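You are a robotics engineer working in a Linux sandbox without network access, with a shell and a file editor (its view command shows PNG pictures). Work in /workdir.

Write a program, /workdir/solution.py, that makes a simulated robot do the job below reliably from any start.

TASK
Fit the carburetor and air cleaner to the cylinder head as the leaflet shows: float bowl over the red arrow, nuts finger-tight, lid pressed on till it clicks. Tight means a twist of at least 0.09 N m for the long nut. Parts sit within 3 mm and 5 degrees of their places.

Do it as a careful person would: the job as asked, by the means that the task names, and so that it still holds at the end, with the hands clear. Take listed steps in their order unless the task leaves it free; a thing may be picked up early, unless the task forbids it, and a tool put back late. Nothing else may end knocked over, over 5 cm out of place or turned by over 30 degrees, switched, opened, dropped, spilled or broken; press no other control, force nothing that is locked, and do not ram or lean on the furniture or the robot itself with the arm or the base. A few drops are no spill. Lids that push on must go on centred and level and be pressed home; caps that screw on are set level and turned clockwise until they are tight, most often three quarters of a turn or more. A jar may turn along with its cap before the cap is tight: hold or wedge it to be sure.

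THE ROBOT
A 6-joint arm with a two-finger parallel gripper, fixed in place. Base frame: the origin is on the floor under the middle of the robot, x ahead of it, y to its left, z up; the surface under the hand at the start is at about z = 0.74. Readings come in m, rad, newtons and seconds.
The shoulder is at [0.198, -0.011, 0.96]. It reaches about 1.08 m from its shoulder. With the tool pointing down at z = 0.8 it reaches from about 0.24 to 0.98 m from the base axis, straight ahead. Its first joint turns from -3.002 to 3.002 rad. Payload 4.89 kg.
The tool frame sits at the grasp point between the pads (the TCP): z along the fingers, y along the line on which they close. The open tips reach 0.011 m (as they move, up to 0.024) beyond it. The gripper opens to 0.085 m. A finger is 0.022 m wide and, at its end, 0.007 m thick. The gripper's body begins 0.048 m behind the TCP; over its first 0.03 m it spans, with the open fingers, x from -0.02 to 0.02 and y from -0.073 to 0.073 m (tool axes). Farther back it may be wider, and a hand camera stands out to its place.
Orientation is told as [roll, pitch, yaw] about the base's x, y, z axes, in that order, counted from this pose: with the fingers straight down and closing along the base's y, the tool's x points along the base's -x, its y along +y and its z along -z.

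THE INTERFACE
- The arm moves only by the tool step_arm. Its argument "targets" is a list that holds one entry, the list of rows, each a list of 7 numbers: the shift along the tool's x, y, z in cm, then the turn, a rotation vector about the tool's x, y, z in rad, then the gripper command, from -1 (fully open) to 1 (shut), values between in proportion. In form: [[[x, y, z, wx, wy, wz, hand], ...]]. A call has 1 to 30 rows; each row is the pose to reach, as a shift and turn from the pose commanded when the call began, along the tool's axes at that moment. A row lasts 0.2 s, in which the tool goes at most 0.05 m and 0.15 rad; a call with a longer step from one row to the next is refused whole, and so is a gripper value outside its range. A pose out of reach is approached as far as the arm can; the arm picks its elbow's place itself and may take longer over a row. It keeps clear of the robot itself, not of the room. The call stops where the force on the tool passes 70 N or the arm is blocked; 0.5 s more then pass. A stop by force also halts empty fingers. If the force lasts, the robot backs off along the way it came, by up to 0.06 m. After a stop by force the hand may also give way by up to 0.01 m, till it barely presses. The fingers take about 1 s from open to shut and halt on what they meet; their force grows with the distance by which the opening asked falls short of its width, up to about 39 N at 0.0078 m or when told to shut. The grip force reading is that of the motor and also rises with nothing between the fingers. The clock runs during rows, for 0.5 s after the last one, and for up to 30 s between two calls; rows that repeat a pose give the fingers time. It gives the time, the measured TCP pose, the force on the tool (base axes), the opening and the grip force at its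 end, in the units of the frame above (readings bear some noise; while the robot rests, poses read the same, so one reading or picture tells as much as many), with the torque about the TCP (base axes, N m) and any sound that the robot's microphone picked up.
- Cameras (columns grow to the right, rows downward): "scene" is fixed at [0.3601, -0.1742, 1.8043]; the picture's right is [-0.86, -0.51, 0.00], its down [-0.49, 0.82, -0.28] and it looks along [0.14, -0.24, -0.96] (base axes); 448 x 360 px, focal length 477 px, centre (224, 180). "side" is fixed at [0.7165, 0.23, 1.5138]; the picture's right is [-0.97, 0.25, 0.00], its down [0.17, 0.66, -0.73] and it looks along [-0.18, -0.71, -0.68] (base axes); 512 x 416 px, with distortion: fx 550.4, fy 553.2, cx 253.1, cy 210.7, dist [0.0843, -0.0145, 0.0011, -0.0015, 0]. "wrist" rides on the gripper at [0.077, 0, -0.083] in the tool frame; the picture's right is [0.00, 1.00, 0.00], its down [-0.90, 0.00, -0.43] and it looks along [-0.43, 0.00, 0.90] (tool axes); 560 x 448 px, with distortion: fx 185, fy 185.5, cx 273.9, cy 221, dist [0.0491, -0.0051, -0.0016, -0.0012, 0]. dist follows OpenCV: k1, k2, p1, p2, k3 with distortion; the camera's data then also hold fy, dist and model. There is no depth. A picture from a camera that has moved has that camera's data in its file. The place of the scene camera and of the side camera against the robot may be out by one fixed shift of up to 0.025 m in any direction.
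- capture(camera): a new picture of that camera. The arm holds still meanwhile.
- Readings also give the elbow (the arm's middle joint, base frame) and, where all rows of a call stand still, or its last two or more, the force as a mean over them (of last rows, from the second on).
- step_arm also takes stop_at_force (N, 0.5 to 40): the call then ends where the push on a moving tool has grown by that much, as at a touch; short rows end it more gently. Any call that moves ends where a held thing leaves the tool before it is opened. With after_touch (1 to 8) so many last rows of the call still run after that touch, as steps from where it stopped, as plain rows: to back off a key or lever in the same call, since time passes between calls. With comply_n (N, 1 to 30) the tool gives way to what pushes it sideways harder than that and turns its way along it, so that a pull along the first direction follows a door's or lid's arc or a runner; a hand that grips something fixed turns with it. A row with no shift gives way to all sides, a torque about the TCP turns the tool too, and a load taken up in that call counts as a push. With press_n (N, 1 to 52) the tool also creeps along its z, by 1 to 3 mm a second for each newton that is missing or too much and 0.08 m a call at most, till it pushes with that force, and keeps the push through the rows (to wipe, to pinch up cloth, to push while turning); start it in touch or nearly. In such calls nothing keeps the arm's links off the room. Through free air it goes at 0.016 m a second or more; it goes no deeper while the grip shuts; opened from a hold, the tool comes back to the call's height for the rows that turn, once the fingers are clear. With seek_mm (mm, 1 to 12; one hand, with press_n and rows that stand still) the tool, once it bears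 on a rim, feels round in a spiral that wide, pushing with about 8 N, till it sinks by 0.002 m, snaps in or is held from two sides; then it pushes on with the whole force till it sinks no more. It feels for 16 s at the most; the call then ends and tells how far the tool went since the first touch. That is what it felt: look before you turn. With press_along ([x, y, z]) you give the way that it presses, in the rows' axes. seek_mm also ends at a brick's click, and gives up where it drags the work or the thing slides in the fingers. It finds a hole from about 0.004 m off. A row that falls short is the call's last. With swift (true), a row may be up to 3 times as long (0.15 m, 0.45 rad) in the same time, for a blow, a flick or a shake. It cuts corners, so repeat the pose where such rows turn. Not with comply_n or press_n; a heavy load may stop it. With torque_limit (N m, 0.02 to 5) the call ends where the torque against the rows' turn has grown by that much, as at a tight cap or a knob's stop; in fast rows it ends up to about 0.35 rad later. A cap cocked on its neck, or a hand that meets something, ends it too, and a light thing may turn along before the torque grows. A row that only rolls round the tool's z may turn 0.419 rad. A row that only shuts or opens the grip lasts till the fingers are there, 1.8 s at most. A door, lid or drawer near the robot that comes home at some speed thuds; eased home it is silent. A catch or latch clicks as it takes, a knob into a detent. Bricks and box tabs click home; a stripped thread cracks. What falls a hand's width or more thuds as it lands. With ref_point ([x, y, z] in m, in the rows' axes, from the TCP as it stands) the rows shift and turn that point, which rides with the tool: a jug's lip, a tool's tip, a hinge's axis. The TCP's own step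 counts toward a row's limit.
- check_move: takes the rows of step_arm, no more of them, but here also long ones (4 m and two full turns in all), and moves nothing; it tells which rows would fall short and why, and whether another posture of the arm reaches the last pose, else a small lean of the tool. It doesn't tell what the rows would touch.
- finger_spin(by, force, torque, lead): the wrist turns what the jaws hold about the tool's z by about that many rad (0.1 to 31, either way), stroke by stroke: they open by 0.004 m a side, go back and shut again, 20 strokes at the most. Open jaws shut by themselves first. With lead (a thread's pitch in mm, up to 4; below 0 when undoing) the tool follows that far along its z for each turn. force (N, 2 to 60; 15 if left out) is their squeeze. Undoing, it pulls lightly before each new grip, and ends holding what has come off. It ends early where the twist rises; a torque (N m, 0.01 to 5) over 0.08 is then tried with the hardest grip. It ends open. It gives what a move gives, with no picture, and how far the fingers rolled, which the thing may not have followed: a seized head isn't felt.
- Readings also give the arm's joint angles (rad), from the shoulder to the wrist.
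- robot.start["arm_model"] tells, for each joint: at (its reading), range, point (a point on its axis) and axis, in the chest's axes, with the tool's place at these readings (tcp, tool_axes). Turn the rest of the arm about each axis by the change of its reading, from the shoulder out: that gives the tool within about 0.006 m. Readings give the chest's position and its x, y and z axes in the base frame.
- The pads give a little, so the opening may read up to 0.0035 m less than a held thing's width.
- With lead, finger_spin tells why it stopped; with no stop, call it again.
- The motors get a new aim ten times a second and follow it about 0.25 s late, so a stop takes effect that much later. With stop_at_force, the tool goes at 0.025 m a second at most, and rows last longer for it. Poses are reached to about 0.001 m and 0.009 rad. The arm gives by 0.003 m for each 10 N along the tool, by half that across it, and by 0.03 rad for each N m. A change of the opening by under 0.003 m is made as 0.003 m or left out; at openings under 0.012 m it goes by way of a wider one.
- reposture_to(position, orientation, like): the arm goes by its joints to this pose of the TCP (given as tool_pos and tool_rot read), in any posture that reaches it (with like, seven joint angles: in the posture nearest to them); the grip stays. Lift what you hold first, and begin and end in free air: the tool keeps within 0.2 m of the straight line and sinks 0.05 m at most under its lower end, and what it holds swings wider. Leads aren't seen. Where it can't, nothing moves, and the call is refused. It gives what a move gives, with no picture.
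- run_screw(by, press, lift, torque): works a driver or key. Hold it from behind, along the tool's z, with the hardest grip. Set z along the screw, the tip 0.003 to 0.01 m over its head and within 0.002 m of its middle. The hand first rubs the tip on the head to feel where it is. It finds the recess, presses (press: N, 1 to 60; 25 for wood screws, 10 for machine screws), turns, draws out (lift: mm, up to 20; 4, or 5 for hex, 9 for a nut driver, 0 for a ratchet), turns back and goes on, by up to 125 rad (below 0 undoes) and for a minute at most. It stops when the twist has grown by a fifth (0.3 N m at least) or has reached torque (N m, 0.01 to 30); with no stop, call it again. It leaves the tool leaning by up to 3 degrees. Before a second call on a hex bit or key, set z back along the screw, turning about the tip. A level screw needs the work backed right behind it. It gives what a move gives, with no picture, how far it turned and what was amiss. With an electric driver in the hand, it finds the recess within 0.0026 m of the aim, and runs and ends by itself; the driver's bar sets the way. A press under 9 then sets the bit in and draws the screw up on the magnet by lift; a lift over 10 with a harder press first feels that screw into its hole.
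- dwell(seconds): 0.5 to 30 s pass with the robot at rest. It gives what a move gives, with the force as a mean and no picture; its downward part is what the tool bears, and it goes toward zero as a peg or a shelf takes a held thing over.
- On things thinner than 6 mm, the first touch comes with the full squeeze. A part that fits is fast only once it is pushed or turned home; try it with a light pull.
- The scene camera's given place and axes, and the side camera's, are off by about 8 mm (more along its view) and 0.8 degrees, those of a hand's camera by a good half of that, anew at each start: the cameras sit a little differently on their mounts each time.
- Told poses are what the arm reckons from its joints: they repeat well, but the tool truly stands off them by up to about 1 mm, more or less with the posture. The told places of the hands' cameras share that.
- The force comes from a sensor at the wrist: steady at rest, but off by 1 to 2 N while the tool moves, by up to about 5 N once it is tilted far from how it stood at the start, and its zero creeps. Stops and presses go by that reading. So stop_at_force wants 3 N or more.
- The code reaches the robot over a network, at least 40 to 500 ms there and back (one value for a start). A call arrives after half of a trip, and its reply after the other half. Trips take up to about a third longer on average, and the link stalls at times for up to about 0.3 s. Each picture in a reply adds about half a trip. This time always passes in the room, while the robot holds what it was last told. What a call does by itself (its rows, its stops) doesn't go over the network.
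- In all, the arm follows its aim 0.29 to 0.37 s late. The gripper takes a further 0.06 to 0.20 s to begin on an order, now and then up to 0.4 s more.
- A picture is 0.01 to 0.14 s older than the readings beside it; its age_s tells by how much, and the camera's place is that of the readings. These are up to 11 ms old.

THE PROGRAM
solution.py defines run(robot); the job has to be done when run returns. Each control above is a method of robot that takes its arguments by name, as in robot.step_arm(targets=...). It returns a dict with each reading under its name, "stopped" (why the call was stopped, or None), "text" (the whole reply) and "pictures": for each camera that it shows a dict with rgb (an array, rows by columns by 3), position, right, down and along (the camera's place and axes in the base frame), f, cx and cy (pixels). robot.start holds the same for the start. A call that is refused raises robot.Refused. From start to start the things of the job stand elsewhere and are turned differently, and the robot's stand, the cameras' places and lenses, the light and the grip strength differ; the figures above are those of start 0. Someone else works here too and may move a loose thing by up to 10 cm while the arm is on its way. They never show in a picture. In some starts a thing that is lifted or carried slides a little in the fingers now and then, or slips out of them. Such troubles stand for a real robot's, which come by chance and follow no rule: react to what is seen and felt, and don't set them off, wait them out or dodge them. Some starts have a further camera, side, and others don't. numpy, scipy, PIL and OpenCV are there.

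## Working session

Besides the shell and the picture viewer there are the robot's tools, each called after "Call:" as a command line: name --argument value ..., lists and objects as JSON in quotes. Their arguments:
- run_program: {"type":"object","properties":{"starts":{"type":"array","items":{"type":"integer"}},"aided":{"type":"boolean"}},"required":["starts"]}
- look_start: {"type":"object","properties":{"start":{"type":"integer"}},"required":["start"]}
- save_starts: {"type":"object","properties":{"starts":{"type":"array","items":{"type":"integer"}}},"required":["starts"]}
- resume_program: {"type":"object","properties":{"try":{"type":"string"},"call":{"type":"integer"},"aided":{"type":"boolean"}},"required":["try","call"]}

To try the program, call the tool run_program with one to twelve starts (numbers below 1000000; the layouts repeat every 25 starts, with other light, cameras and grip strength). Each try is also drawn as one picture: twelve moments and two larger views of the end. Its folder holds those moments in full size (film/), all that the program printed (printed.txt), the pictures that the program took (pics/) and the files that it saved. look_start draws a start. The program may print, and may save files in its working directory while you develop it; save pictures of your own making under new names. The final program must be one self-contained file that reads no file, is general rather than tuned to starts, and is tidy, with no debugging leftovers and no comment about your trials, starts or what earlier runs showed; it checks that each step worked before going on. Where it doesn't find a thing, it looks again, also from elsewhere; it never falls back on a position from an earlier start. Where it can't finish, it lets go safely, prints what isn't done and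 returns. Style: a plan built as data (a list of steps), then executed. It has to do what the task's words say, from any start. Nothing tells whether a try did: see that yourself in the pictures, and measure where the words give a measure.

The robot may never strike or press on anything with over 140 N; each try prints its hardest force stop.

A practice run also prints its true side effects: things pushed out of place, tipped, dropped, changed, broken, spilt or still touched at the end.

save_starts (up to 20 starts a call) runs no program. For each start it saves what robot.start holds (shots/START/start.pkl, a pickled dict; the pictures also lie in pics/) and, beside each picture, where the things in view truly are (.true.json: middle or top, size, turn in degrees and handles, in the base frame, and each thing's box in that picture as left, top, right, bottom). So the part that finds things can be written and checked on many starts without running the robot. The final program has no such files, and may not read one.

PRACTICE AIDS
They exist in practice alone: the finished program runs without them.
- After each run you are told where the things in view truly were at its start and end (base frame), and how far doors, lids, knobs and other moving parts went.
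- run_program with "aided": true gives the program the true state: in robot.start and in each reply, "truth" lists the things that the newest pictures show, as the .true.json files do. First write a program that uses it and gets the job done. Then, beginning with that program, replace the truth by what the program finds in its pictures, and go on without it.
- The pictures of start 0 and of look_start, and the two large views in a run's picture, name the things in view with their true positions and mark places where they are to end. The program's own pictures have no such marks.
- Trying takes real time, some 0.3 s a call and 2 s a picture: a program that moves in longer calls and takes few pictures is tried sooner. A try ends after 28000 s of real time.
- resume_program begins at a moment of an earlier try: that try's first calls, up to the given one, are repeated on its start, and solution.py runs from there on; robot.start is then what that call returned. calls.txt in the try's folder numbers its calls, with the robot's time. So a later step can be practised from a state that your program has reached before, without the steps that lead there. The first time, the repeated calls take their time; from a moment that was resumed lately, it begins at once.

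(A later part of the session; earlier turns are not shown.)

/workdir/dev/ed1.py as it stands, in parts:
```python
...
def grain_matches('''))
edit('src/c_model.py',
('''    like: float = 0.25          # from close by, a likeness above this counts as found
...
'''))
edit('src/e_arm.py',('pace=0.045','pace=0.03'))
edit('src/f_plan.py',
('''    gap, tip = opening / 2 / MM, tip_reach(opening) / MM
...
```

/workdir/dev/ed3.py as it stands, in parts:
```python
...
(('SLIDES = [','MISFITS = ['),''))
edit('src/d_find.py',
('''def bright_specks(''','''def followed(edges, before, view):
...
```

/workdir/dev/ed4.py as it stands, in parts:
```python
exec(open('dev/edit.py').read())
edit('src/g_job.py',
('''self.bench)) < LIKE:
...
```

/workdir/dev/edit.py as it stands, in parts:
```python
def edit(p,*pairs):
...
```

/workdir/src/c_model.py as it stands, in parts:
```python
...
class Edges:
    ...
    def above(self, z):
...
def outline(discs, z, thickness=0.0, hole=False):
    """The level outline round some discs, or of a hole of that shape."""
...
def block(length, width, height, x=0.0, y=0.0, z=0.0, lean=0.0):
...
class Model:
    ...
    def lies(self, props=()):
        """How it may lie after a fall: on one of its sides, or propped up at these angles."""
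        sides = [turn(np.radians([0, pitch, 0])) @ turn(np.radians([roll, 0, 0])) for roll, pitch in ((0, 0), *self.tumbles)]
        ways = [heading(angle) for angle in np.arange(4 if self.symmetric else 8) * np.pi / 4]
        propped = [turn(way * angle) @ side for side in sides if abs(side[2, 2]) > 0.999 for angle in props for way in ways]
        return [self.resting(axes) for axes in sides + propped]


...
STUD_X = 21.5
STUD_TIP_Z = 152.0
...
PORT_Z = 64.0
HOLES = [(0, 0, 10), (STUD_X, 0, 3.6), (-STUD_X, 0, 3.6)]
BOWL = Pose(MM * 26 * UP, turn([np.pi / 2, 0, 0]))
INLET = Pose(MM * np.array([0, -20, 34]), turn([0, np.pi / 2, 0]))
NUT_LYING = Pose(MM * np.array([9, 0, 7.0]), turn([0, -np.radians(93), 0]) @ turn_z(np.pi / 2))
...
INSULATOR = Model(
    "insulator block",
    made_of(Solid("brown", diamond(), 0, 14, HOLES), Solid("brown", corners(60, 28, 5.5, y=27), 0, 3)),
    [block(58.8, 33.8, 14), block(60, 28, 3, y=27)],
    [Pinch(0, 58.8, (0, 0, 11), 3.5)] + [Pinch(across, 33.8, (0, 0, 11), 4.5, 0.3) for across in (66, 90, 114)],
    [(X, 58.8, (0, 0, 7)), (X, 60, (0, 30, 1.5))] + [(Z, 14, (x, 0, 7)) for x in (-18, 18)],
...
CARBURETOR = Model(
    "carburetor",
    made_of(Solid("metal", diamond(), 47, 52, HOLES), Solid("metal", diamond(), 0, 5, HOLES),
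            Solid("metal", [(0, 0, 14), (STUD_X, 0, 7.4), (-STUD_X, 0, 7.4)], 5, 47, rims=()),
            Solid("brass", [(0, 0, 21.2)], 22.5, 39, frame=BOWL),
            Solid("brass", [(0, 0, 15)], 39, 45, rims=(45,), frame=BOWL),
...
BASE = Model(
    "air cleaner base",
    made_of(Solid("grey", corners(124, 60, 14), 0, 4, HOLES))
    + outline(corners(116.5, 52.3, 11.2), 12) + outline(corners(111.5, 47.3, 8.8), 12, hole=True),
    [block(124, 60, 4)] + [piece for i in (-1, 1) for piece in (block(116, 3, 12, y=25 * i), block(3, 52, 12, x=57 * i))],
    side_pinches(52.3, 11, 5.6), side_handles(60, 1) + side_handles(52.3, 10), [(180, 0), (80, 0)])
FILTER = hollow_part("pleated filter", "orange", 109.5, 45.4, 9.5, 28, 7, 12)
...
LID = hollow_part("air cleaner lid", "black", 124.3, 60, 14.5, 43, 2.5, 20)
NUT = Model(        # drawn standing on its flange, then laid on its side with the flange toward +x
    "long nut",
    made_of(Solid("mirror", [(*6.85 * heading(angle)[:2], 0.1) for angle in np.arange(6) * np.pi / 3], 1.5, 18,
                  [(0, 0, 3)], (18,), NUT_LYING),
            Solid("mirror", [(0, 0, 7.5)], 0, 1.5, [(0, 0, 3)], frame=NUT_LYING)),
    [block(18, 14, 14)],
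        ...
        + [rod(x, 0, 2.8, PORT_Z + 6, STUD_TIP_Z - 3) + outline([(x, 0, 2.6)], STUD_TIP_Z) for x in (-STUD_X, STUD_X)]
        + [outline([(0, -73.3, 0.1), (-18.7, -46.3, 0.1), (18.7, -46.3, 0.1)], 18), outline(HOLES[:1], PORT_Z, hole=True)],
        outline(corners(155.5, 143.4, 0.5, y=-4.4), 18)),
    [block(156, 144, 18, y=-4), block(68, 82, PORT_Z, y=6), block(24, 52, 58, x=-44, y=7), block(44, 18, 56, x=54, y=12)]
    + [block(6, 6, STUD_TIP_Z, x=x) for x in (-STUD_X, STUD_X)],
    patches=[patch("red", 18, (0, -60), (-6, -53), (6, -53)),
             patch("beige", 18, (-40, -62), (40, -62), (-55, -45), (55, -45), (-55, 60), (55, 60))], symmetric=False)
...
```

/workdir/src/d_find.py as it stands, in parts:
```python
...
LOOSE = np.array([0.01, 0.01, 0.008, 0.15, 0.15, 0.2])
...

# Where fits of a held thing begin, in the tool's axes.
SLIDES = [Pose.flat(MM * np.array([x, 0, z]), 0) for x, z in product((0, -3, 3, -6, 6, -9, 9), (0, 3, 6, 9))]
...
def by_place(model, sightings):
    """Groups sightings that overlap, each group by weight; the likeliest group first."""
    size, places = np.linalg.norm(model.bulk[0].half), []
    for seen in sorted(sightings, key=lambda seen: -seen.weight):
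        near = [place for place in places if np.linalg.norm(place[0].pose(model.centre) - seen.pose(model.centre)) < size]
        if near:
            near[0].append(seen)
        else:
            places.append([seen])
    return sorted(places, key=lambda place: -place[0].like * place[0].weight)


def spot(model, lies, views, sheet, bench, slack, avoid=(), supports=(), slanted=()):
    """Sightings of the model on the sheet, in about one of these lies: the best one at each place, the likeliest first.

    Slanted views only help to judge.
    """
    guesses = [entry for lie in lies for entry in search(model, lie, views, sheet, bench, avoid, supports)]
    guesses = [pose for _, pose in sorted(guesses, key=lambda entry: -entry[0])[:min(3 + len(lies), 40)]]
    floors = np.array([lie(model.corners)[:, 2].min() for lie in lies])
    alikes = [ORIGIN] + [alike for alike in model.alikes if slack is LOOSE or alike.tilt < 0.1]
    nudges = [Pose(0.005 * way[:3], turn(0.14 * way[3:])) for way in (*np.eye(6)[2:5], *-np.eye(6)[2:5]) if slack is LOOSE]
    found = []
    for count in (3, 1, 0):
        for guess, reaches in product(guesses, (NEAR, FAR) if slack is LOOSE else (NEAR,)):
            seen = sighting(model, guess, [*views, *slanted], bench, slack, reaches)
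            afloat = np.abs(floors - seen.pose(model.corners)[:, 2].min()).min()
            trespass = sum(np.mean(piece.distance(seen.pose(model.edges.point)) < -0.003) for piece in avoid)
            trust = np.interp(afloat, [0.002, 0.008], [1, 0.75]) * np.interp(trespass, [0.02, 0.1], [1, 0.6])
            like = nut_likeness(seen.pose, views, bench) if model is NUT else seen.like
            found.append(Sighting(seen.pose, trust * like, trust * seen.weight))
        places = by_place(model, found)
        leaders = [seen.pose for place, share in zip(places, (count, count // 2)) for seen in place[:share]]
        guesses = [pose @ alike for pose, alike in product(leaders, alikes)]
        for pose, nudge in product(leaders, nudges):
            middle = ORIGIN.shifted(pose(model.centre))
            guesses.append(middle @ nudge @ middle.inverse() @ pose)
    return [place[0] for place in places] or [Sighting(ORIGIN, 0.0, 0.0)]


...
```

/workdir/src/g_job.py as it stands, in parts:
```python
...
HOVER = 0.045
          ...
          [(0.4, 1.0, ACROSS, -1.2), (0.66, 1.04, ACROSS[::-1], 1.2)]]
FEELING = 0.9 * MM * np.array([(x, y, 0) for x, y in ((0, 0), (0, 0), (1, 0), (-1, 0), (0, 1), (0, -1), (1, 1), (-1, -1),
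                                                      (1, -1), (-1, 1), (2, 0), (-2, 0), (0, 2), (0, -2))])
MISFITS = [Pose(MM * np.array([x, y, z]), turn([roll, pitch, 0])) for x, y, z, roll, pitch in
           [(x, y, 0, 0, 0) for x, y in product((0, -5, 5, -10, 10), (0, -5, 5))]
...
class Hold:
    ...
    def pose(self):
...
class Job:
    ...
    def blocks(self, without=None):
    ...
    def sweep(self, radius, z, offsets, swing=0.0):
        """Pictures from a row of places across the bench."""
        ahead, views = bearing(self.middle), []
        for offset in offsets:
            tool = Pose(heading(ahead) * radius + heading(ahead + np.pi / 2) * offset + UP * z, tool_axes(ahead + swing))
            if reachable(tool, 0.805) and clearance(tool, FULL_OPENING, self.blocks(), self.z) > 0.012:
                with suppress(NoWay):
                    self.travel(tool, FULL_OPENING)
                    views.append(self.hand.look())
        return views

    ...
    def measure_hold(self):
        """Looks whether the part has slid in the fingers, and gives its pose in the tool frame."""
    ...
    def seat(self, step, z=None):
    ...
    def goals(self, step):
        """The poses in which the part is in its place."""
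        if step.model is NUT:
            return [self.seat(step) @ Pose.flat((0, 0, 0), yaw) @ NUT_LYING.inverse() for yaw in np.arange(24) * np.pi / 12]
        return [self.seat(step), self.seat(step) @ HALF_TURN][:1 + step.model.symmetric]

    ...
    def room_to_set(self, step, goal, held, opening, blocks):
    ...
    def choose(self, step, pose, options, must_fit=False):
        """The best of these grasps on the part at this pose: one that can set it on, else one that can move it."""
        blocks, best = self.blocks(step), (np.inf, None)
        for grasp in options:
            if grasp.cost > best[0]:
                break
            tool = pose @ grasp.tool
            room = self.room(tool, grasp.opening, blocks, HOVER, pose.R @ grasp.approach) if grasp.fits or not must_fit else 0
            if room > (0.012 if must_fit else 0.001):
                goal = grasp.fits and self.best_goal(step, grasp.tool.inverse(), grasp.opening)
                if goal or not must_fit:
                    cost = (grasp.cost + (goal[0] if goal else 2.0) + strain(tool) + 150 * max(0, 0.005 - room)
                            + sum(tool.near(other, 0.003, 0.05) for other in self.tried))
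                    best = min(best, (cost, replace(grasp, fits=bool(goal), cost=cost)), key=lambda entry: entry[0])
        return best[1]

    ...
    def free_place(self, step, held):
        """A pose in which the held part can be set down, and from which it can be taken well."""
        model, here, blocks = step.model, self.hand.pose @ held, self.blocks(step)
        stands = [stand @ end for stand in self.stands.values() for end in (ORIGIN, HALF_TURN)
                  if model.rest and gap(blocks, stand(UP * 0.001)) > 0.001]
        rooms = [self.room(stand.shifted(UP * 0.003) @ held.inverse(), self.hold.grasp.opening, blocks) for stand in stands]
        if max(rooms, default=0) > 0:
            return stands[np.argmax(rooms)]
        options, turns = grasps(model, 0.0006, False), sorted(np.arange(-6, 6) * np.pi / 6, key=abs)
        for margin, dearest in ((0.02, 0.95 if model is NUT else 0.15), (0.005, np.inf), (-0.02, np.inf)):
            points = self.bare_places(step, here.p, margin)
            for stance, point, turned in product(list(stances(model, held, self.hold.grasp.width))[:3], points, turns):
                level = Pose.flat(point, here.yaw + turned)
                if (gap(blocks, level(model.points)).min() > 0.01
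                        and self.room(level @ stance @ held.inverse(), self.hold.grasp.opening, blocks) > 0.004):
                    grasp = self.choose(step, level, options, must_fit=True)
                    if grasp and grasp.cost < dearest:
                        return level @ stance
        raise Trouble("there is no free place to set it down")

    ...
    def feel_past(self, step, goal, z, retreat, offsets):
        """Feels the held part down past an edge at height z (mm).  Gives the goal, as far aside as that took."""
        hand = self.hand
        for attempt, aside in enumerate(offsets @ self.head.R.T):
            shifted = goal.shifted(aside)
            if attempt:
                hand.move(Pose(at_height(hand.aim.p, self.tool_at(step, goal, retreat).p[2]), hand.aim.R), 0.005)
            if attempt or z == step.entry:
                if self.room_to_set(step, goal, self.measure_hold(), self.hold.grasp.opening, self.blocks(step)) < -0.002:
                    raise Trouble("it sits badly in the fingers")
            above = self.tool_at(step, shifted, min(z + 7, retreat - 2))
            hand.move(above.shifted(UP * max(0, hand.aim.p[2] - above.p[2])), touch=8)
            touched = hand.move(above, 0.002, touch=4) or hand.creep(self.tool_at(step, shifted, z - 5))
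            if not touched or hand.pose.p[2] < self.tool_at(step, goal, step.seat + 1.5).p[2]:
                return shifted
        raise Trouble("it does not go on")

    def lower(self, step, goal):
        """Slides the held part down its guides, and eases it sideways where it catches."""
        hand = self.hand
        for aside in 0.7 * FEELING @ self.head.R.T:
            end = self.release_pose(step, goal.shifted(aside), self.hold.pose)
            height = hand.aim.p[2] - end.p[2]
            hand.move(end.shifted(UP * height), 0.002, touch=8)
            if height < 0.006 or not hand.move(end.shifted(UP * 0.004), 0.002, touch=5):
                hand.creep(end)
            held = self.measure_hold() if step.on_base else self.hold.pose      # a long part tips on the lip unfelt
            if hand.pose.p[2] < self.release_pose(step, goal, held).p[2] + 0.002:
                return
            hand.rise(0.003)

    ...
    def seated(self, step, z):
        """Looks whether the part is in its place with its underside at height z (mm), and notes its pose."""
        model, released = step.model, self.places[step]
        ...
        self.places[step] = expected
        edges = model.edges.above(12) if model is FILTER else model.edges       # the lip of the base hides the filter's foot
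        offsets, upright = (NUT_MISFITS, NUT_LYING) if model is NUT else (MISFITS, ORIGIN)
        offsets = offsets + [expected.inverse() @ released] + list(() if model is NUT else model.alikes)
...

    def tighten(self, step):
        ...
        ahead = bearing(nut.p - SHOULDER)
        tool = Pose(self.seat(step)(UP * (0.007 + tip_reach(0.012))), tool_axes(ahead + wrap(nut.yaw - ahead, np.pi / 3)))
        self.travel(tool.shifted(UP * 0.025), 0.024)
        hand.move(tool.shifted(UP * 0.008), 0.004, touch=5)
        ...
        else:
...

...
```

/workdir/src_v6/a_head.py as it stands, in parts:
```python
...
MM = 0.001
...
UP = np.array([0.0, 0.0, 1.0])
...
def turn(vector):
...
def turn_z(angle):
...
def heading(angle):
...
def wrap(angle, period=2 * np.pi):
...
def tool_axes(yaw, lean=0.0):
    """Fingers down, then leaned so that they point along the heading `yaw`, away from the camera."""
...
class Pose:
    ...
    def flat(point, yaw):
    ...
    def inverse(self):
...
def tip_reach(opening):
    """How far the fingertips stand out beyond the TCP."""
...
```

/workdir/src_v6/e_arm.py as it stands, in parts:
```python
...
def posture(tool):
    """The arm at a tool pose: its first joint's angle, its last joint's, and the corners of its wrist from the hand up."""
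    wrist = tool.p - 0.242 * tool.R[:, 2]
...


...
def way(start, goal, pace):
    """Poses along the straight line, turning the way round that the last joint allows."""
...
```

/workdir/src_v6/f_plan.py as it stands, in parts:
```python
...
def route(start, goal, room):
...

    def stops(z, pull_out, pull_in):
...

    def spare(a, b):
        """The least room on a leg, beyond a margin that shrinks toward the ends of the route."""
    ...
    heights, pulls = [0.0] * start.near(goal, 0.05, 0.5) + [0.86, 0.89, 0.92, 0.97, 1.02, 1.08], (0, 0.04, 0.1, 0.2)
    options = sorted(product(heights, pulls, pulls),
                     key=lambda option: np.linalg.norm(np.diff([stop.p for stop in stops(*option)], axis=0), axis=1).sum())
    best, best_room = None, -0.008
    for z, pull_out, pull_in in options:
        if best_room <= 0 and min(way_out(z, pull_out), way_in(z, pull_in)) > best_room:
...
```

```bash
cd /workdir && cat > /tmp/e.py <<'EOF'
exec(open('/workdir/dev/edit.py').read())
edit('src/c_model.py',
('''        sides = [turn(np.radians([0, pitch, 0])) @ turn(np.radians([roll, 0, 0])) for roll, pitch in ((0, 0), *self.tumbles)]
''','''        sides = [turn(Y * pitch) @ turn(X * roll) for roll, pitch in np.radians([(0, 0), *self.tumbles])]
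'''),
('''        propped = [turn(way * angle) @ side for side in sides if abs(side[2, 2]) > 0.999 for angle in props for way in ways]
''','''        propped = [turn(toward * angle) @ side for side, angle, toward in product(sides, props, ways)
                   if abs(side[2, 2]) > 0.999]
'''),
('''    [block(124, 60, 4)] + [piece for i in (-1, 1) for piece in (block(116, 3, 12, y=25 * i), block(3, 52, 12, x=57 * i))],
''','''    [block(124, 60, 4)] + [block(116, 3, 12, y=y) for y in (-25, 25)] + [block(3, 52, 12, x=x) for x in (-57, 57)],
'''),
('''        + [outline([(0, -73.3, 0.1), (-18.7, -46.3, 0.1), (18.7, -46.3, 0.1)], 18), outline(HOLES[:1], PORT_Z, hole=True)],
''','''        + [outline(ARROW, 18), outline(HOLES[:1], PORT_Z, hole=True)],
'''),
('''BOWL = Pose(''','''ARROW = [(0, -73.3, 0.1), (-18.7, -46.3, 0.1), (18.7, -46.3, 0.1)]
BOWL = Pose('''),
('''    [block(156, 144, 18, y=-4), block(68, 82, PORT_Z, y=6), block(24, 52, 58, x=-44, y=7), block(44, 18, 56, x=54, y=12)]
    + [block(6, 6, STUD_TIP_Z, x=x) for x in (-STUD_X, STUD_X)],
''','''    [block(156, 144, 18, y=-4), block(68, 82, PORT_Z, y=6), block(24, 52, 58, x=-44, y=7),
     block(44, 18, 56, x=54, y=12), block(6, 6, STUD_TIP_Z, x=-STUD_X), block(6, 6, STUD_TIP_Z, x=STUD_X)],
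'''))
edit('src/d_find.py',
('''        near = [place for place in places if np.linalg.norm(place[0].pose(model.centre) - seen.pose(model.centre)) < size]
''','''        middle = seen.pose(model.centre)
        near = [place for place in places if np.linalg.norm(place[0].pose(model.centre) - middle) < size]
'''),
('''    nudges = [Pose(0.005 * way[:3], turn(0.14 * way[3:])) for way in (*np.eye(6)[2:5], *-np.eye(6)[2:5]) if slack is LOOSE]
''','''    nudges = NUDGES if slack is LOOSE else []
'''),
('''# Where fits of a held thing begin''','''# Where further fits of a thing that may lie in any way begin, from its middle.
NUDGES = [Pose(0.005 * way[:3], turn(0.14 * way[3:])) for way in (*np.eye(6)[2:5], *-np.eye(6)[2:5])]

# Where fits of a held thing begin'''))
edit('src/e_arm.py',
('''    """The arm at a tool pose: its first joint's angle, its last joint's, and the corners of its wrist from the hand up."""''',
'''    """The arm at a tool pose: the angles of its first and last joint, and the corners of its wrist from the hand up."""'''))
edit('src/f_plan.py',
('''    def spare(a, b):''','''    def length(option):
        return np.linalg.norm(np.diff([stop.p for stop in stops(*option)], axis=0), axis=1).sum()

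    def spare(a, b):'''),
(('''    options = sorted(product(heights''','''    best, best_room'''),''),
('for z, pull_out, pull_in in options:','for z, pull_out, pull_in in sorted(product(heights, pulls, pulls), key=length):'))
edit('src/g_job.py',
(('FEELING = ','MISFITS = ['),'''FEELING = 0.9 * MM * np.array([(0, 0), (0, 0), (1, 0), (-1, 0), (0, 1), (0, -1), (1, 1), (-1, -1), (1, -1), (-1, 1),
                               (2, 0), (-2, 0), (0, 2), (0, -2)]) @ [X, Y]      # offsets tried where a part catches
'''),
('''            tool = Pose(heading(ahead) * radius + heading(ahead + np.pi / 2) * offset + UP * z, tool_axes(ahead + swing))
''','''            tool = Pose(turn_z(ahead) @ [radius, offset, z], tool_axes(ahead + swing))
'''),
('''            return [self.seat(step) @ Pose.flat((0, 0, 0), yaw) @ NUT_LYING.inverse() for yaw in np.arange(24) * np.pi / 12]
''','''            turns = [Pose.flat((0, 0, 0), yaw) for yaw in np.arange(24) * np.pi / 12]
            return [self.seat(step) @ turned @ NUT_LYING.inverse() for turned in turns]
'''),
('''            tool = pose @ grasp.tool
            room = self.room(tool, grasp.opening, blocks, HOVER, pose.R @ grasp.approach) if grasp.fits or not must_fit else 0
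''','''            if must_fit and not grasp.fits:
                continue
            tool = pose @ grasp.tool
            room = self.room(tool, grasp.opening, blocks, HOVER, pose.R @ grasp.approach)
'''),
('''        model, here, blocks = step.model, self.hand.pose @ held, self.blocks(step)
''','''        model, here, blocks, opening = step.model, self.hand.pose @ held, self.blocks(step), self.hold.grasp.opening
'''),
('''held.inverse(), self.hold.grasp.opening, blocks) for stand in stands]''','''held.inverse(), opening, blocks) for stand in stands]'''),
('''held.inverse(), self.hold.grasp.opening, blocks) > 0.004):''','''held.inverse(), opening, blocks) > 0.004):'''),
('''                if self.room_to_set(step, goal, self.measure_hold(), self.hold.grasp.opening, self.blocks(step)) < -0.002:
''','''                held = self.measure_hold()
                if self.room_to_set(step, goal, held, self.hold.grasp.opening, self.blocks(step)) < -0.002:
'''),
('''        edges = model.edges.above(12) if model is FILTER else model.edges       # the lip of the base hides the filter's foot
''','''        edges = model.edges.above(12) if model is FILTER else model.edges       # the base's lip hides the filter's foot
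'''),
('''        tool = Pose(self.seat(step)(UP * (0.007 + tip_reach(0.012))), tool_axes(ahead + wrap(nut.yaw - ahead, np.pi / 3)))
''','''        across_flats = tool_axes(ahead + wrap(nut.yaw - ahead, np.pi / 3))
        tool = Pose(self.seat(step)(UP * (0.007 + tip_reach(0.012))), across_flats)
'''))
EOF
python3 /tmp/e.py; awk 'length>120 {print FILENAME":"FNR": "length": "$0}' src/*.py
cat > /tmp/c.py <<'EOF'
import glob
def load(d):
    g={'__name__':'__main__'}; exec(compile(''.join(open(f).read() for f in sorted(glob.glob(f'/workdir/{d}/*.py'))),d,'exec'),g); return g
a,b=load('src'),load('src_v6'); import numpy as np
print(np.abs(a['FEELING']-b['FEELING']).max())
for m in 'PORT_GASKET INSULATOR CARBURETOR BASE NUT LID'.split():
    print(max(np.abs(x.R-y.R).max()+np.abs(x.p-y.p).max() for x,y in zip(a[m].lies((.2,.4)),b[m].lies((.2,.4)))),len(a[m].lies((.2,.4)))==len(b[m].lies((.2,.4))),end=' ')
print(np.abs(a['HEAD'].edges.rows-b['HEAD'].edges.rows).max(),np.abs(a['HEAD'].points-b['HEAD'].points).max())
EOF
python3 /tmp/c.py; dev/build.sh
```

```text
0.0
0.0 True 0.0 True 0.0 True 0.0 True 0.0 True 0.0 True 0.0 0.0
2047 solution.py
```

Call:
run_program --starts '[213,219,300,301,302,304,307,309,312,314,315,318]' --aided true

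```text
start 213: the program ran to its end; ended at 1862 s after 830 calls; force stops 0; side effects: none; picture: runs/056_start213/film.png
truly, at the start (base frame, m): port gasket middle [0.773, -0.223, 0.755], turned -136.0 degrees; insulator block middle [0.713, -0.376, 0.747], turned 110.0 degrees; carburetor gasket middle [0.818, -0.27, 0.755], turned -136.0 degrees; carburetor middle [0.744, -0.04, 0.766], turned 18.0 degrees; spacer plate middle [0.864, -0.316, 0.756], turned -136.0 degrees; air cleaner base middle [0.523, -0.469, 0.746], turned 88.0 degrees; pleated filter middle [0.638, -0.546, 0.754], turned -103.0 degrees; foam pad middle [0.394, -0.296, 0.744], turned -142.0 degrees; long nut middle [0.431, -0.541, 0.747], turned -161.0 degrees; long nut middle [0.335, -0.426, 0.747], turned 75.0 degrees; air cleaner lid middle [0.501, -0.629, 0.761], turned 125.0 degrees
truly, at the end (base frame, m): port gasket middle [0.647, -0.293, 0.805], turned -136.0 degrees; insulator block middle [0.655, -0.302, 0.812], turned -136.0 degrees; carburetor gasket middle [0.647, -0.294, 0.82], turned -137.0 degrees; carburetor middle [0.636, -0.287, 0.847], turned -136.0 degrees; spacer plate middle [0.647, -0.294, 0.875], turned -135.0 degrees; air cleaner base middle [0.646, -0.294, 0.883], turned -136.0 degrees; pleated filter middle [0.646, -0.295, 0.895], turned 45.0 degrees; foam pad middle [0.645, -0.295, 0.913], turned -135.0 degrees; long nut middle [0.662, -0.278, 0.89], turned 86.0 degrees; long nut middle [0.632, -0.309, 0.89], turned -88.0 degrees; air cleaner lid middle [0.646, -0.294, 0.902], turned -136.0 degrees; gasket stand middle [0.818, -0.269, 0.747], turned -136.0 degrees; carburetor leaflet middle [0.837, -0.581, 0.873], turned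 -137.0 degrees
port gasket: fitted
insulator block: fitted
carburetor gasket: fitted
carburetor: fitted
spacer plate: fitted
air cleaner base: fitted
long nut: fitted
long nut: fitted
pleated filter: fitted
foam pad: the fingers missed it
foam pad: fitted
air cleaner lid: fitted

start 219: the program ran to its end; ended at 1248 s after 533 calls; force stops 0; side effects: none; picture: runs/056_start219/film.png
truly, at the start (base frame, m): port gasket middle [0.859, -0.223, 0.755], turned -133.0 degrees; insulator block middle [0.894, -0.035, 0.747], turned -15.0 degrees; carburetor gasket middle [0.906, -0.268, 0.755], turned -133.0 degrees; carburetor middle [0.826, -0.341, 0.766], turned -102.0 degrees; spacer plate middle [0.953, -0.312, 0.756], turned -133.0 degrees; air cleaner base middle [0.572, -0.53, 0.746], turned -50.0 degrees; pleated filter middle [0.672, -0.6, 0.754], turned -146.0 degrees; foam pad middle [0.787, -0.484, 0.744], turned 11.0 degrees; long nut middle [0.394, -0.269, 0.747], turned -166.0 degrees; long nut middle [0.652, -0.521, 0.747], turned -131.0 degrees; air cleaner lid middle [0.532, -0.689, 0.761], turned -81.0 degrees
truly, at the end (base frame, m): port gasket middle [0.717, -0.294, 0.805], turned -135.0 degrees; insulator block middle [0.727, -0.302, 0.812], turned -135.0 degrees; carburetor gasket middle [0.717, -0.293, 0.82], turned 45.0 degrees; carburetor middle [0.707, -0.286, 0.847], turned -136.0 degrees; spacer plate middle [0.718, -0.293, 0.875], turned 45.0 degrees; air cleaner base middle [0.717, -0.294, 0.883], turned 45.0 degrees; pleated filter middle [0.717, -0.294, 0.895], turned -135.0 degrees; foam pad middle [0.717, -0.294, 0.913], turned 45.0 degrees; long nut middle [0.733, -0.278, 0.89], turned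 108.0 degrees; long nut middle [0.703, -0.309, 0.89], turned 126.0 degrees; air cleaner lid middle [0.717, -0.294, 0.902], turned 45.0 degrees; gasket stand middle [0.906, -0.268, 0.747], turned -133.0 degrees; carburetor leaflet middle [0.904, -0.593, 0.873], turned -135.0 degrees
port gasket: fitted
insulator block: fitted
carburetor gasket: fitted
carburetor: fitted
spacer plate: fitted
air cleaner base: fitted
long nut: fitted
long nut: fitted
pleated filter: fitted
foam pad: fitted
air cleaner lid: fitted

start 300: the program ran to its end; ended at 1285 s after 518 calls; force stops 0; side effects: none; picture: runs/056_start300/film.png
truly, at the start (base frame, m): port gasket middle [0.648, -0.263, 0.755], turned -125.0 degrees; insulator block middle [0.844, -0.29, 0.747], turned -170.0 degrees; carburetor gasket middle [0.702, -0.299, 0.755], turned -125.0 degrees; carburetor middle [0.54, -0.23, 0.766], turned -161.0 degrees; spacer plate middle [0.755, -0.336, 0.756], turned -125.0 degrees; air cleaner base middle [0.354, -0.468, 0.746], turned -21.0 degrees; pleated filter middle [0.525, -0.573, 0.754], turned -55.0 degrees; foam pad middle [0.211, -0.57, 0.744], turned 56.0 degrees; long nut middle [0.599, -0.481, 0.747], turned -63.0 degrees; long nut middle [0.311, -0.68, 0.747], turned 88.0 degrees; air cleaner lid middle [0.358, -0.793, 0.761], turned 115.0 degrees; gasket stand middle [0.702, -0.299, 0.747], turned -125.0 degrees
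truly, at the end (base frame, m): port gasket middle [0.576, -0.365, 0.805], turned -136.0 degrees; insulator block middle [0.585, -0.374, 0.812], turned -135.0 degrees; carburetor gasket middle [0.577, -0.365, 0.82], turned -135.0 degrees; carburetor middle [0.566, -0.357, 0.847], turned -135.0 degrees; spacer plate middle [0.577, -0.364, 0.875], turned -135.0 degrees; air cleaner base middle [0.576, -0.364, 0.883], turned -135.0 degrees; pleated filter middle [0.576, -0.364, 0.895], turned -135.0 degrees; foam pad middle [0.576, -0.365, 0.913], turned 45.0 degrees; long nut middle [0.561, -0.379, 0.89], turned 79.0 degrees; long nut middle [0.591, -0.349, 0.89], turned 53.0 degrees; air cleaner lid middle [0.576, -0.364, 0.902], turned 45.0 degrees; gasket stand middle [0.702, -0.299, 0.747], turned -125.0 degrees; carburetor leaflet middle [0.794, -0.634, 0.873], turned -135.0 degrees
port gasket: fitted
insulator block: fitted
carburetor gasket: fitted
carburetor: fitted
spacer plate: fitted
air cleaner base: fitted
long nut: fitted
long nut: fitted
pleated filter: fitted
foam pad: fitted
air cleaner lid: fitted

start 301: the program ran to its end; ended at 1393 s after 568 calls; force stops 0; side effects: none; picture: runs/056_start301/film.png
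truly, at the start (base frame, m): port gasket middle [0.72, 0.372, 0.755], turned -112.0 degrees; insulator block middle [0.895, 0.551, 0.747], turned -127.0 degrees; carburetor gasket middle [0.781, 0.349, 0.755], turned -112.0 degrees; carburetor middle [0.624, 0.369, 0.766], turned 27.0 degrees; spacer plate middle [0.841, 0.325, 0.756], turned -112.0 degrees; air cleaner base middle [0.595, 0.065, 0.746], turned 101.0 degrees; pleated filter middle [0.732, -0.136, 0.754], turned 63.0 degrees; foam pad middle [0.929, 0.018, 0.744], turned -144.0 degrees; long nut middle [0.856, 0.159, 0.747], turned 16.0 degrees; long nut middle [0.852, -0.066, 0.747], turned 75.0 degrees; air cleaner lid middle [0.955, -0.19, 0.761], turned -51.0 degrees
truly, at the end (base frame, m): port gasket middle [0.765, 0.2, 0.805], turned -90.0 degrees; insulator block middle [0.777, 0.199, 0.812], turned -90.0 degrees; carburetor gasket middle [0.765, 0.199, 0.82], turned -89.0 degrees; carburetor middle [0.753, 0.196, 0.847], turned -90.0 degrees; spacer plate middle [0.765, 0.199, 0.875], turned -90.0 degrees; air cleaner base middle [0.765, 0.199, 0.883], turned -90.0 degrees; pleated filter middle [0.766, 0.199, 0.895], turned 90.0 degrees; foam pad middle [0.765, 0.199, 0.913], turned -90.0 degrees; long nut middle [0.765, 0.178, 0.89], turned 168.0 degrees; long nut middle [0.765, 0.221, 0.89], turned 146.0 degrees; air cleaner lid middle [0.765, 0.199, 0.902], turned 90.0 degrees; gasket stand middle [0.78, 0.349, 0.747], turned -112.0 degrees; carburetor leaflet middle [1.113, 0.109, 0.873], turned -91.0 degrees
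port gasket: fitted
insulator block: fitted
carburetor gasket: fitted
carburetor: fitted
spacer plate: fitted
air cleaner base: fitted
long nut: fitted
long nut: fitted
pleated filter: fitted
foam pad: fitted
air cleaner lid: fitted

start 302: the program ran to its end; ended at 2428 s after 788 calls; force stops 0; side effects: none; picture: runs/056_start302/film.png
truly, at the start (base frame, m): port gasket middle [0.521, 0.273, 0.755], turned -56.0 degrees; insulator block middle [0.717, 0.516, 0.747], turned 90.0 degrees; carburetor gasket middle [0.575, 0.31, 0.755], turned -56.0 degrees; carburetor middle [0.725, 0.198, 0.766], turned 2.0 degrees; spacer plate middle [0.628, 0.347, 0.756], turned -56.0 degrees; air cleaner base middle [0.496, -0.013, 0.746], turned 93.0 degrees; pleated filter middle [0.733, 0.068, 0.754], turned -136.0 degrees; foam pad middle [0.438, -0.213, 0.744], turned 27.0 degrees; long nut middle [0.752, -0.185, 0.747], turned 27.0 degrees; long nut middle [0.613, -0.297, 0.747], turned 111.0 degrees; air cleaner lid middle [0.816, -0.296, 0.761], turned 163.0 degrees
truly, at the end (base frame, m): port gasket middle [0.615, 0.149, 0.805], turned -90.0 degrees; insulator block middle [0.627, 0.149, 0.812], turned -90.0 degrees; carburetor gasket middle [0.615, 0.15, 0.82], turned -90.0 degrees; carburetor middle [0.603, 0.147, 0.847], turned -90.0 degrees; spacer plate middle [0.616, 0.149, 0.875], turned -90.0 degrees; air cleaner base middle [0.615, 0.15, 0.883], turned -90.0 degrees; pleated filter middle [0.615, 0.15, 0.895], turned -89.0 degrees; foam pad middle [0.615, 0.15, 0.913], turned 90.0 degrees; long nut middle [0.615, 0.128, 0.89], turned 48.0 degrees; long nut middle [0.615, 0.171, 0.89], turned 35.0 degrees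; air cleaner lid middle [0.615, 0.15, 0.902], turned -90.0 degrees; gasket stand middle [0.574, 0.31, 0.747], turned -56.0 degrees; carburetor leaflet middle [0.955, 0.027, 0.873], turned -87.0 degrees
port gasket: fitted
insulator block: fitted
carburetor gasket: fitted
carburetor: it slipped in the fingers
carburetor: fitted
spacer plate: fitted
air cleaner base: it slipped in the fingers
air cleaner base: it slipped in the fingers
air cleaner base: fitted
long nut: fitted
long nut: fitted
pleated filter: fitted
foam pad: fitted
air cleaner lid: it slipped in the fingers
air cleaner lid: fitted

start 304: the program ran to its end; ended at 1482 s after 578 calls; force stops 0; side effects: none; picture: runs/056_start304/film.png
truly, at the start (base frame, m): port gasket middle [0.57, 0.306, 0.755], turned -109.0 degrees; insulator block middle [0.705, 0.428, 0.747], turned 104.0 degrees; carburetor gasket middle [0.632, 0.285, 0.755], turned -109.0 degrees; carburetor middle [0.847, 0.477, 0.766], turned 62.0 degrees; spacer plate middle [0.693, 0.264, 0.756], turned -109.0 degrees; air cleaner base middle [0.529, 0.048, 0.746], turned -157.0 degrees; pleated filter middle [0.871, -0.347, 0.754], turned 22.0 degrees; foam pad middle [0.573, -0.27, 0.744], turned -157.0 degrees; long nut middle [0.791, 0.1, 0.747], turned 102.0 degrees; long nut middle [0.735, -0.05, 0.747], turned 58.0 degrees; air cleaner lid middle [0.792, -0.165, 0.761], turned -96.0 degrees
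truly, at the end (base frame, m): port gasket middle [0.665, 0.15, 0.805], turned -90.0 degrees; insulator block middle [0.678, 0.15, 0.812], turned -90.0 degrees; carburetor gasket middle [0.665, 0.15, 0.82], turned -90.0 degrees; carburetor middle [0.652, 0.147, 0.847], turned -91.0 degrees; spacer plate middle [0.665, 0.15, 0.875], turned 90.0 degrees; air cleaner base middle [0.665, 0.15, 0.883], turned -90.0 degrees; pleated filter middle [0.666, 0.15, 0.895], turned 90.0 degrees; foam pad middle [0.665, 0.149, 0.913], turned -90.0 degrees; long nut middle [0.665, 0.128, 0.89], turned 139.0 degrees; long nut middle [0.665, 0.171, 0.89], turned 123.0 degrees; air cleaner lid middle [0.665, 0.15, 0.902], turned 90.0 degrees; gasket stand middle [0.633, 0.284, 0.747], turned -109.0 degrees; carburetor leaflet middle [0.98, 0.135, 0.873], turned -82.0 degrees
port gasket: fitted
insulator block: fitted
carburetor gasket: fitted
carburetor: fitted
spacer plate: fitted
air cleaner base: fitted
long nut: fitted
long nut: fitted
pleated filter: fitted
foam pad: fitted
air cleaner lid: fitted

start 307: the program ran to its end; ended at 1295 s after 565 calls; force stops 0; side effects: none; picture: runs/056_start307/film.png
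truly, at the start (base frame, m): port gasket middle [0.805, -0.19, 0.755], turned -159.0 degrees; insulator block middle [1.043, -0.268, 0.747], turned 126.0 degrees; carburetor gasket middle [0.829, -0.251, 0.755], turned -159.0 degrees; carburetor middle [0.964, -0.406, 0.766], turned 44.0 degrees; spacer plate middle [0.852, -0.311, 0.756], turned -159.0 degrees; air cleaner base middle [0.527, -0.613, 0.746], turned 167.0 degrees; pleated filter middle [0.381, -0.722, 0.754], turned 94.0 degrees; foam pad middle [0.809, -0.509, 0.744], turned -1.0 degrees; long nut middle [0.486, -0.709, 0.747], turned 151.0 degrees; long nut middle [0.502, -0.889, 0.747], turned 92.0 degrees; air cleaner lid middle [0.464, -0.386, 0.761], turned 111.0 degrees
truly, at the end (base frame, m): port gasket middle [0.682, -0.4, 0.805], turned -135.0 degrees; insulator block middle [0.691, -0.408, 0.812], turned -134.0 degrees; carburetor gasket middle [0.683, -0.399, 0.82], turned -135.0 degrees; carburetor middle [0.672, -0.392, 0.847], turned -135.0 degrees; spacer plate middle [0.683, -0.4, 0.875], turned -135.0 degrees; air cleaner base middle [0.682, -0.399, 0.883], turned -135.0 degrees; pleated filter middle [0.682, -0.399, 0.895], turned -135.0 degrees; foam pad middle [0.682, -0.399, 0.913], turned 45.0 degrees; long nut middle [0.698, -0.384, 0.89], turned 105.0 degrees; long nut middle [0.667, -0.415, 0.89], turned 125.0 degrees; air cleaner lid middle [0.682, -0.399, 0.902], turned -135.0 degrees; gasket stand middle [0.829, -0.25, 0.747], turned -159.0 degrees; carburetor leaflet middle [0.869, -0.705, 0.873], turned -135.0 degrees
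port gasket: fitted
insulator block: fitted
carburetor gasket: fitted
carburetor: fitted
spacer plate: fitted
air cleaner base: fitted
long nut: fitted
long nut: fitted
pleated filter: fitted
foam pad: fitted
air cleaner lid: fitted

start 309: the program ran to its end; ended at 1664 s after 659 calls; force stops 0; side effects: none; picture: runs/056_start309/film.png
truly, at the start (base frame, m): port gasket middle [0.749, -0.174, 0.755], turned -145.0 degrees; insulator block middle [0.888, -0.164, 0.747], turned -53.0 degrees; carburetor gasket middle [0.786, -0.228, 0.755], turned -145.0 degrees; carburetor middle [0.784, -0.046, 0.766], turned 142.0 degrees; spacer plate middle [0.824, -0.281, 0.756], turned -145.0 degrees; air cleaner base middle [0.611, -0.417, 0.746], turned 135.0 degrees; pleated filter middle [0.501, -0.569, 0.754], turned -74.0 degrees; foam pad middle [0.351, -0.347, 0.744], turned 62.0 degrees; long nut middle [0.55, -0.514, 0.747], turned 0.0 degrees; long nut middle [0.58, -0.723, 0.747], turned 159.0 degrees; air cleaner lid middle [0.481, -0.742, 0.761], turned 149.0 degrees
truly, at the end (base frame, m): port gasket middle [0.647, -0.293, 0.805], turned -135.0 degrees; insulator block middle [0.656, -0.302, 0.812], turned -135.0 degrees; carburetor gasket middle [0.647, -0.294, 0.82], turned -135.0 degrees; carburetor middle [0.636, -0.287, 0.847], turned -135.0 degrees; spacer plate middle [0.647, -0.294, 0.875], turned -136.0 degrees; air cleaner base middle [0.647, -0.294, 0.883], turned -135.0 degrees; pleated filter middle [0.647, -0.294, 0.895], turned 45.0 degrees; foam pad middle [0.646, -0.295, 0.913], turned -135.0 degrees; long nut middle [0.662, -0.278, 0.89], turned 94.0 degrees; long nut middle [0.632, -0.309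, 0.89], turned 94.0 degrees; air cleaner lid middle [0.647, -0.294, 0.902], turned -135.0 degrees; gasket stand middle [0.786, -0.227, 0.747], turned -145.0 degrees; carburetor leaflet middle [0.83, -0.594, 0.873], turned -135.0 degrees
port gasket: fitted
insulator block: fitted
carburetor gasket: fitted
carburetor: fitted
spacer plate: fitted
air cleaner base: fitted
long nut: fitted
long nut: fitted
pleated filter: fitted
foam pad: fitted
air cleaner lid: fitted

start 312: the program ran to its end; ended at 1270 s after 524 calls; force stops 0; side effects: none; picture: runs/056_start312/film.png
truly, at the start (base frame, m): port gasket middle [0.742, -0.188, 0.755], turned -116.0 degrees; insulator block middle [0.852, -0.099, 0.747], turned -125.0 degrees; carburetor gasket middle [0.8, -0.217, 0.755], turned -116.0 degrees; carburetor middle [0.93, -0.33, 0.766], turned -7.0 degrees; spacer plate middle [0.858, -0.246, 0.756], turned -116.0 degrees; air cleaner base middle [0.715, -0.404, 0.746], turned 1.0 degrees; pleated filter middle [0.251, -0.549, 0.754], turned -5.0 degrees; foam pad middle [0.399, -0.545, 0.744], turned 135.0 degrees; long nut middle [0.355, -0.639, 0.747], turned 58.0 degrees; long nut middle [0.377, -0.702, 0.747], turned -148.0 degrees; air cleaner lid middle [0.501, -0.426, 0.761], turned 75.0 degrees
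truly, at the end (base frame, m): port gasket middle [0.647, -0.294, 0.805], turned -135.0 degrees; insulator block middle [0.655, -0.302, 0.812], turned -135.0 degrees; carburetor gasket middle [0.647, -0.294, 0.82], turned -136.0 degrees; carburetor middle [0.636, -0.287, 0.847], turned -136.0 degrees; spacer plate middle [0.647, -0.294, 0.875], turned -135.0 degrees; air cleaner base middle [0.647, -0.294, 0.883], turned 45.0 degrees; pleated filter middle [0.647, -0.294, 0.895], turned 45.0 degrees; foam pad middle [0.645, -0.295, 0.913], turned -135.0 degrees; long nut middle [0.662, -0.278, 0.89], turned 86.0 degrees; long nut middle [0.632, -0.309, 0.89], turned 95.0 degrees; air cleaner lid middle [0.647, -0.294, 0.902], turned -135.0 degrees; gasket stand middle [0.8, -0.217, 0.747], turned -116.0 degrees; carburetor leaflet middle [0.791, -0.627, 0.873], turned -139.0 degrees
port gasket: fitted
insulator block: fitted
carburetor gasket: fitted
carburetor: fitted
spacer plate: fitted
air cleaner base: fitted
long nut: fitted
long nut: fitted
pleated filter: fitted
foam pad: fitted
air cleaner lid: fitted

start 314: the program ran to its end; ended at 1768 s after 786 calls; force stops 0; side effects: none; picture: runs/056_start314/film.png
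truly, at the start (base frame, m): port gasket middle [0.771, 0.48, 0.755], turned -114.0 degrees; insulator block middle [0.587, 0.471, 0.747], turned -44.0 degrees; carburetor gasket middle [0.83, 0.453, 0.755], turned -114.0 degrees; carburetor middle [0.844, 0.238, 0.766], turned -50.0 degrees; spacer plate middle [0.889, 0.426, 0.756], turned -114.0 degrees; air cleaner base middle [0.595, 0.19, 0.746], turned -82.0 degrees; pleated filter middle [0.84, -0.158, 0.754], turned 172.0 degrees; foam pad middle [0.799, 0.065, 0.744], turned 156.0 degrees; long nut middle [0.784, -0.037, 0.747], turned -106.0 degrees; long nut middle [0.654, 0.069, 0.747], turned -157.0 degrees; air cleaner lid middle [0.593, -0.087, 0.761], turned -175.0 degrees
truly, at the end (base frame, m): port gasket middle [0.715, 0.299, 0.805], turned 91.0 degrees; insulator block middle [0.727, 0.3, 0.812], turned -90.0 degrees; carburetor gasket middle [0.715, 0.3, 0.82], turned -90.0 degrees; carburetor middle [0.702, 0.297, 0.847], turned -91.0 degrees; spacer plate middle [0.715, 0.3, 0.875], turned 90.0 degrees; air cleaner base middle [0.715, 0.299, 0.883], turned 90.0 degrees; pleated filter middle [0.715, 0.299, 0.895], turned -90.0 degrees; foam pad middle [0.714, 0.297, 0.913], turned -90.0 degrees; long nut middle [0.715, 0.322, 0.89], turned -25.0 degrees; long nut middle [0.715, 0.279, 0.89], turned 168.0 degrees; air cleaner lid middle [0.715, 0.299, 0.902], turned -90.0 degrees; gasket stand middle [0.829, 0.453, 0.747], turned -114.0 degrees; carburetor leaflet middle [1.062, 0.213, 0.873], turned -91.0 degrees
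port gasket: it does not go on
port gasket: fitted
insulator block: fitted
carburetor gasket: fitted
carburetor: fitted
spacer plate: fitted
air cleaner base: it slipped in the fingers
air cleaner base: fitted
long nut: it slipped in the fingers
long nut: fitted
long nut: fitted
pleated filter: fitted
foam pad: fitted
air cleaner lid: fitted

start 315: the program ran to its end; ended at 1749 s after 685 calls; force stops 0; side effects: none; picture: runs/056_start315/film.png
truly, at the start (base frame, m): port gasket middle [0.701, -0.355, 0.755], turned -153.0 degrees; insulator block middle [0.577, -0.29, 0.747], turned -17.0 degrees; carburetor gasket middle [0.73, -0.412, 0.755], turned -153.0 degrees; carburetor middle [0.518, -0.647, 0.766], turned 30.0 degrees; spacer plate middle [0.759, -0.47, 0.756], turned -153.0 degrees; air cleaner base middle [0.328, -0.644, 0.746], turned 12.0 degrees; pleated filter middle [0.415, -0.328, 0.754], turned -167.0 degrees; foam pad middle [0.505, -0.886, 0.744], turned 97.0 degrees; long nut middle [0.481, -0.573, 0.747], turned 134.0 degrees; long nut middle [0.357, -0.773, 0.747], turned -164.0 degrees; air cleaner lid middle [0.216, -0.823, 0.761], turned -65.0 degrees
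truly, at the end (base frame, m): port gasket middle [0.541, -0.47, 0.805], turned -135.0 degrees; insulator block middle [0.549, -0.479, 0.812], turned -135.0 degrees; carburetor gasket middle [0.541, -0.471, 0.82], turned -134.0 degrees; carburetor middle [0.53, -0.464, 0.847], turned -135.0 degrees; spacer plate middle [0.542, -0.471, 0.875], turned -136.0 degrees; air cleaner base middle [0.541, -0.47, 0.883], turned 45.0 degrees; pleated filter middle [0.541, -0.471, 0.895], turned 45.0 degrees; foam pad middle [0.541, -0.471, 0.913], turned 45.0 degrees; long nut middle [0.556, -0.455, 0.89], turned -115.0 degrees; long nut middle [0.526, -0.485, 0.89], turned 83.0 degrees; air cleaner lid middle [0.541, -0.47, 0.902], turned -135.0 degrees; gasket stand middle [0.73, -0.412, 0.747], turned -153.0 degrees; carburetor leaflet middle [0.748, -0.695, 0.873], turned -139.0 degrees
port gasket: fitted
insulator block: fitted
carburetor gasket: fitted
carburetor: fitted
spacer plate: fitted
air cleaner base: fitted
long nut: fitted
long nut: fitted
pleated filter: fitted
foam pad: it slipped in the fingers
foam pad: fitted
air cleaner lid: fitted

start 318: the program ran to its end; ended at 38 s after 20 calls; force stops 0; side effects: none; picture: runs/056_start318/film.png
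truly, at the start (base frame, m): port gasket middle [0.726, 0.296, 0.755], turned -59.0 degrees; insulator block middle [0.582, 0.239, 0.747], turned 170.0 degrees; carburetor gasket middle [0.781, 0.33, 0.755], turned -59.0 degrees; carburetor middle [0.828, 0.12, 0.766], turned -157.0 degrees; spacer plate middle [0.837, 0.364, 0.756], turned -59.0 degrees; air cleaner base middle [0.768, 0.013, 0.746], turned -9.0 degrees; pleated filter middle [0.529, -0.252, 0.754], turned 154.0 degrees; foam pad middle [0.546, -0.11, 0.744], turned 68.0 degrees; long nut middle [0.531, -0.018, 0.747], turned -163.0 degrees; long nut middle [0.636, -0.116, 0.747], turned 172.0 degrees; air cleaner lid middle [0.89, -0.237, 0.761], turned -52.0 degrees
truly, at the end (base frame, m): port gasket middle [0.726, 0.296, 0.755], turned -59.0 degrees; insulator block middle [0.582, 0.239, 0.747], turned 170.0 degrees; carburetor gasket middle [0.781, 0.33, 0.755], turned -59.0 degrees; carburetor middle [0.828, 0.12, 0.766], turned -157.0 degrees; spacer plate middle [0.837, 0.364, 0.756], turned -59.0 degrees; air cleaner base middle [0.768, 0.013, 0.746], turned -9.0 degrees; pleated filter middle [0.529, -0.252, 0.754], turned 154.0 degrees; foam pad middle [0.546, -0.11, 0.744], turned 68.0 degrees; long nut middle [0.531, -0.018, 0.747], turned -163.0 degrees; long nut middle [0.636, -0.116, 0.747], turned 172.0 degrees; air cleaner lid middle [0.89, -0.237, 0.761], turned -52.0 degrees
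Stopped: there is no place to look from.  Not done: port gasket, insulator block, carburetor gasket, carburetor, spacer plate, air cleaner base, long nut, long nut, pleated filter, foam pad, air cleaner lid.
```

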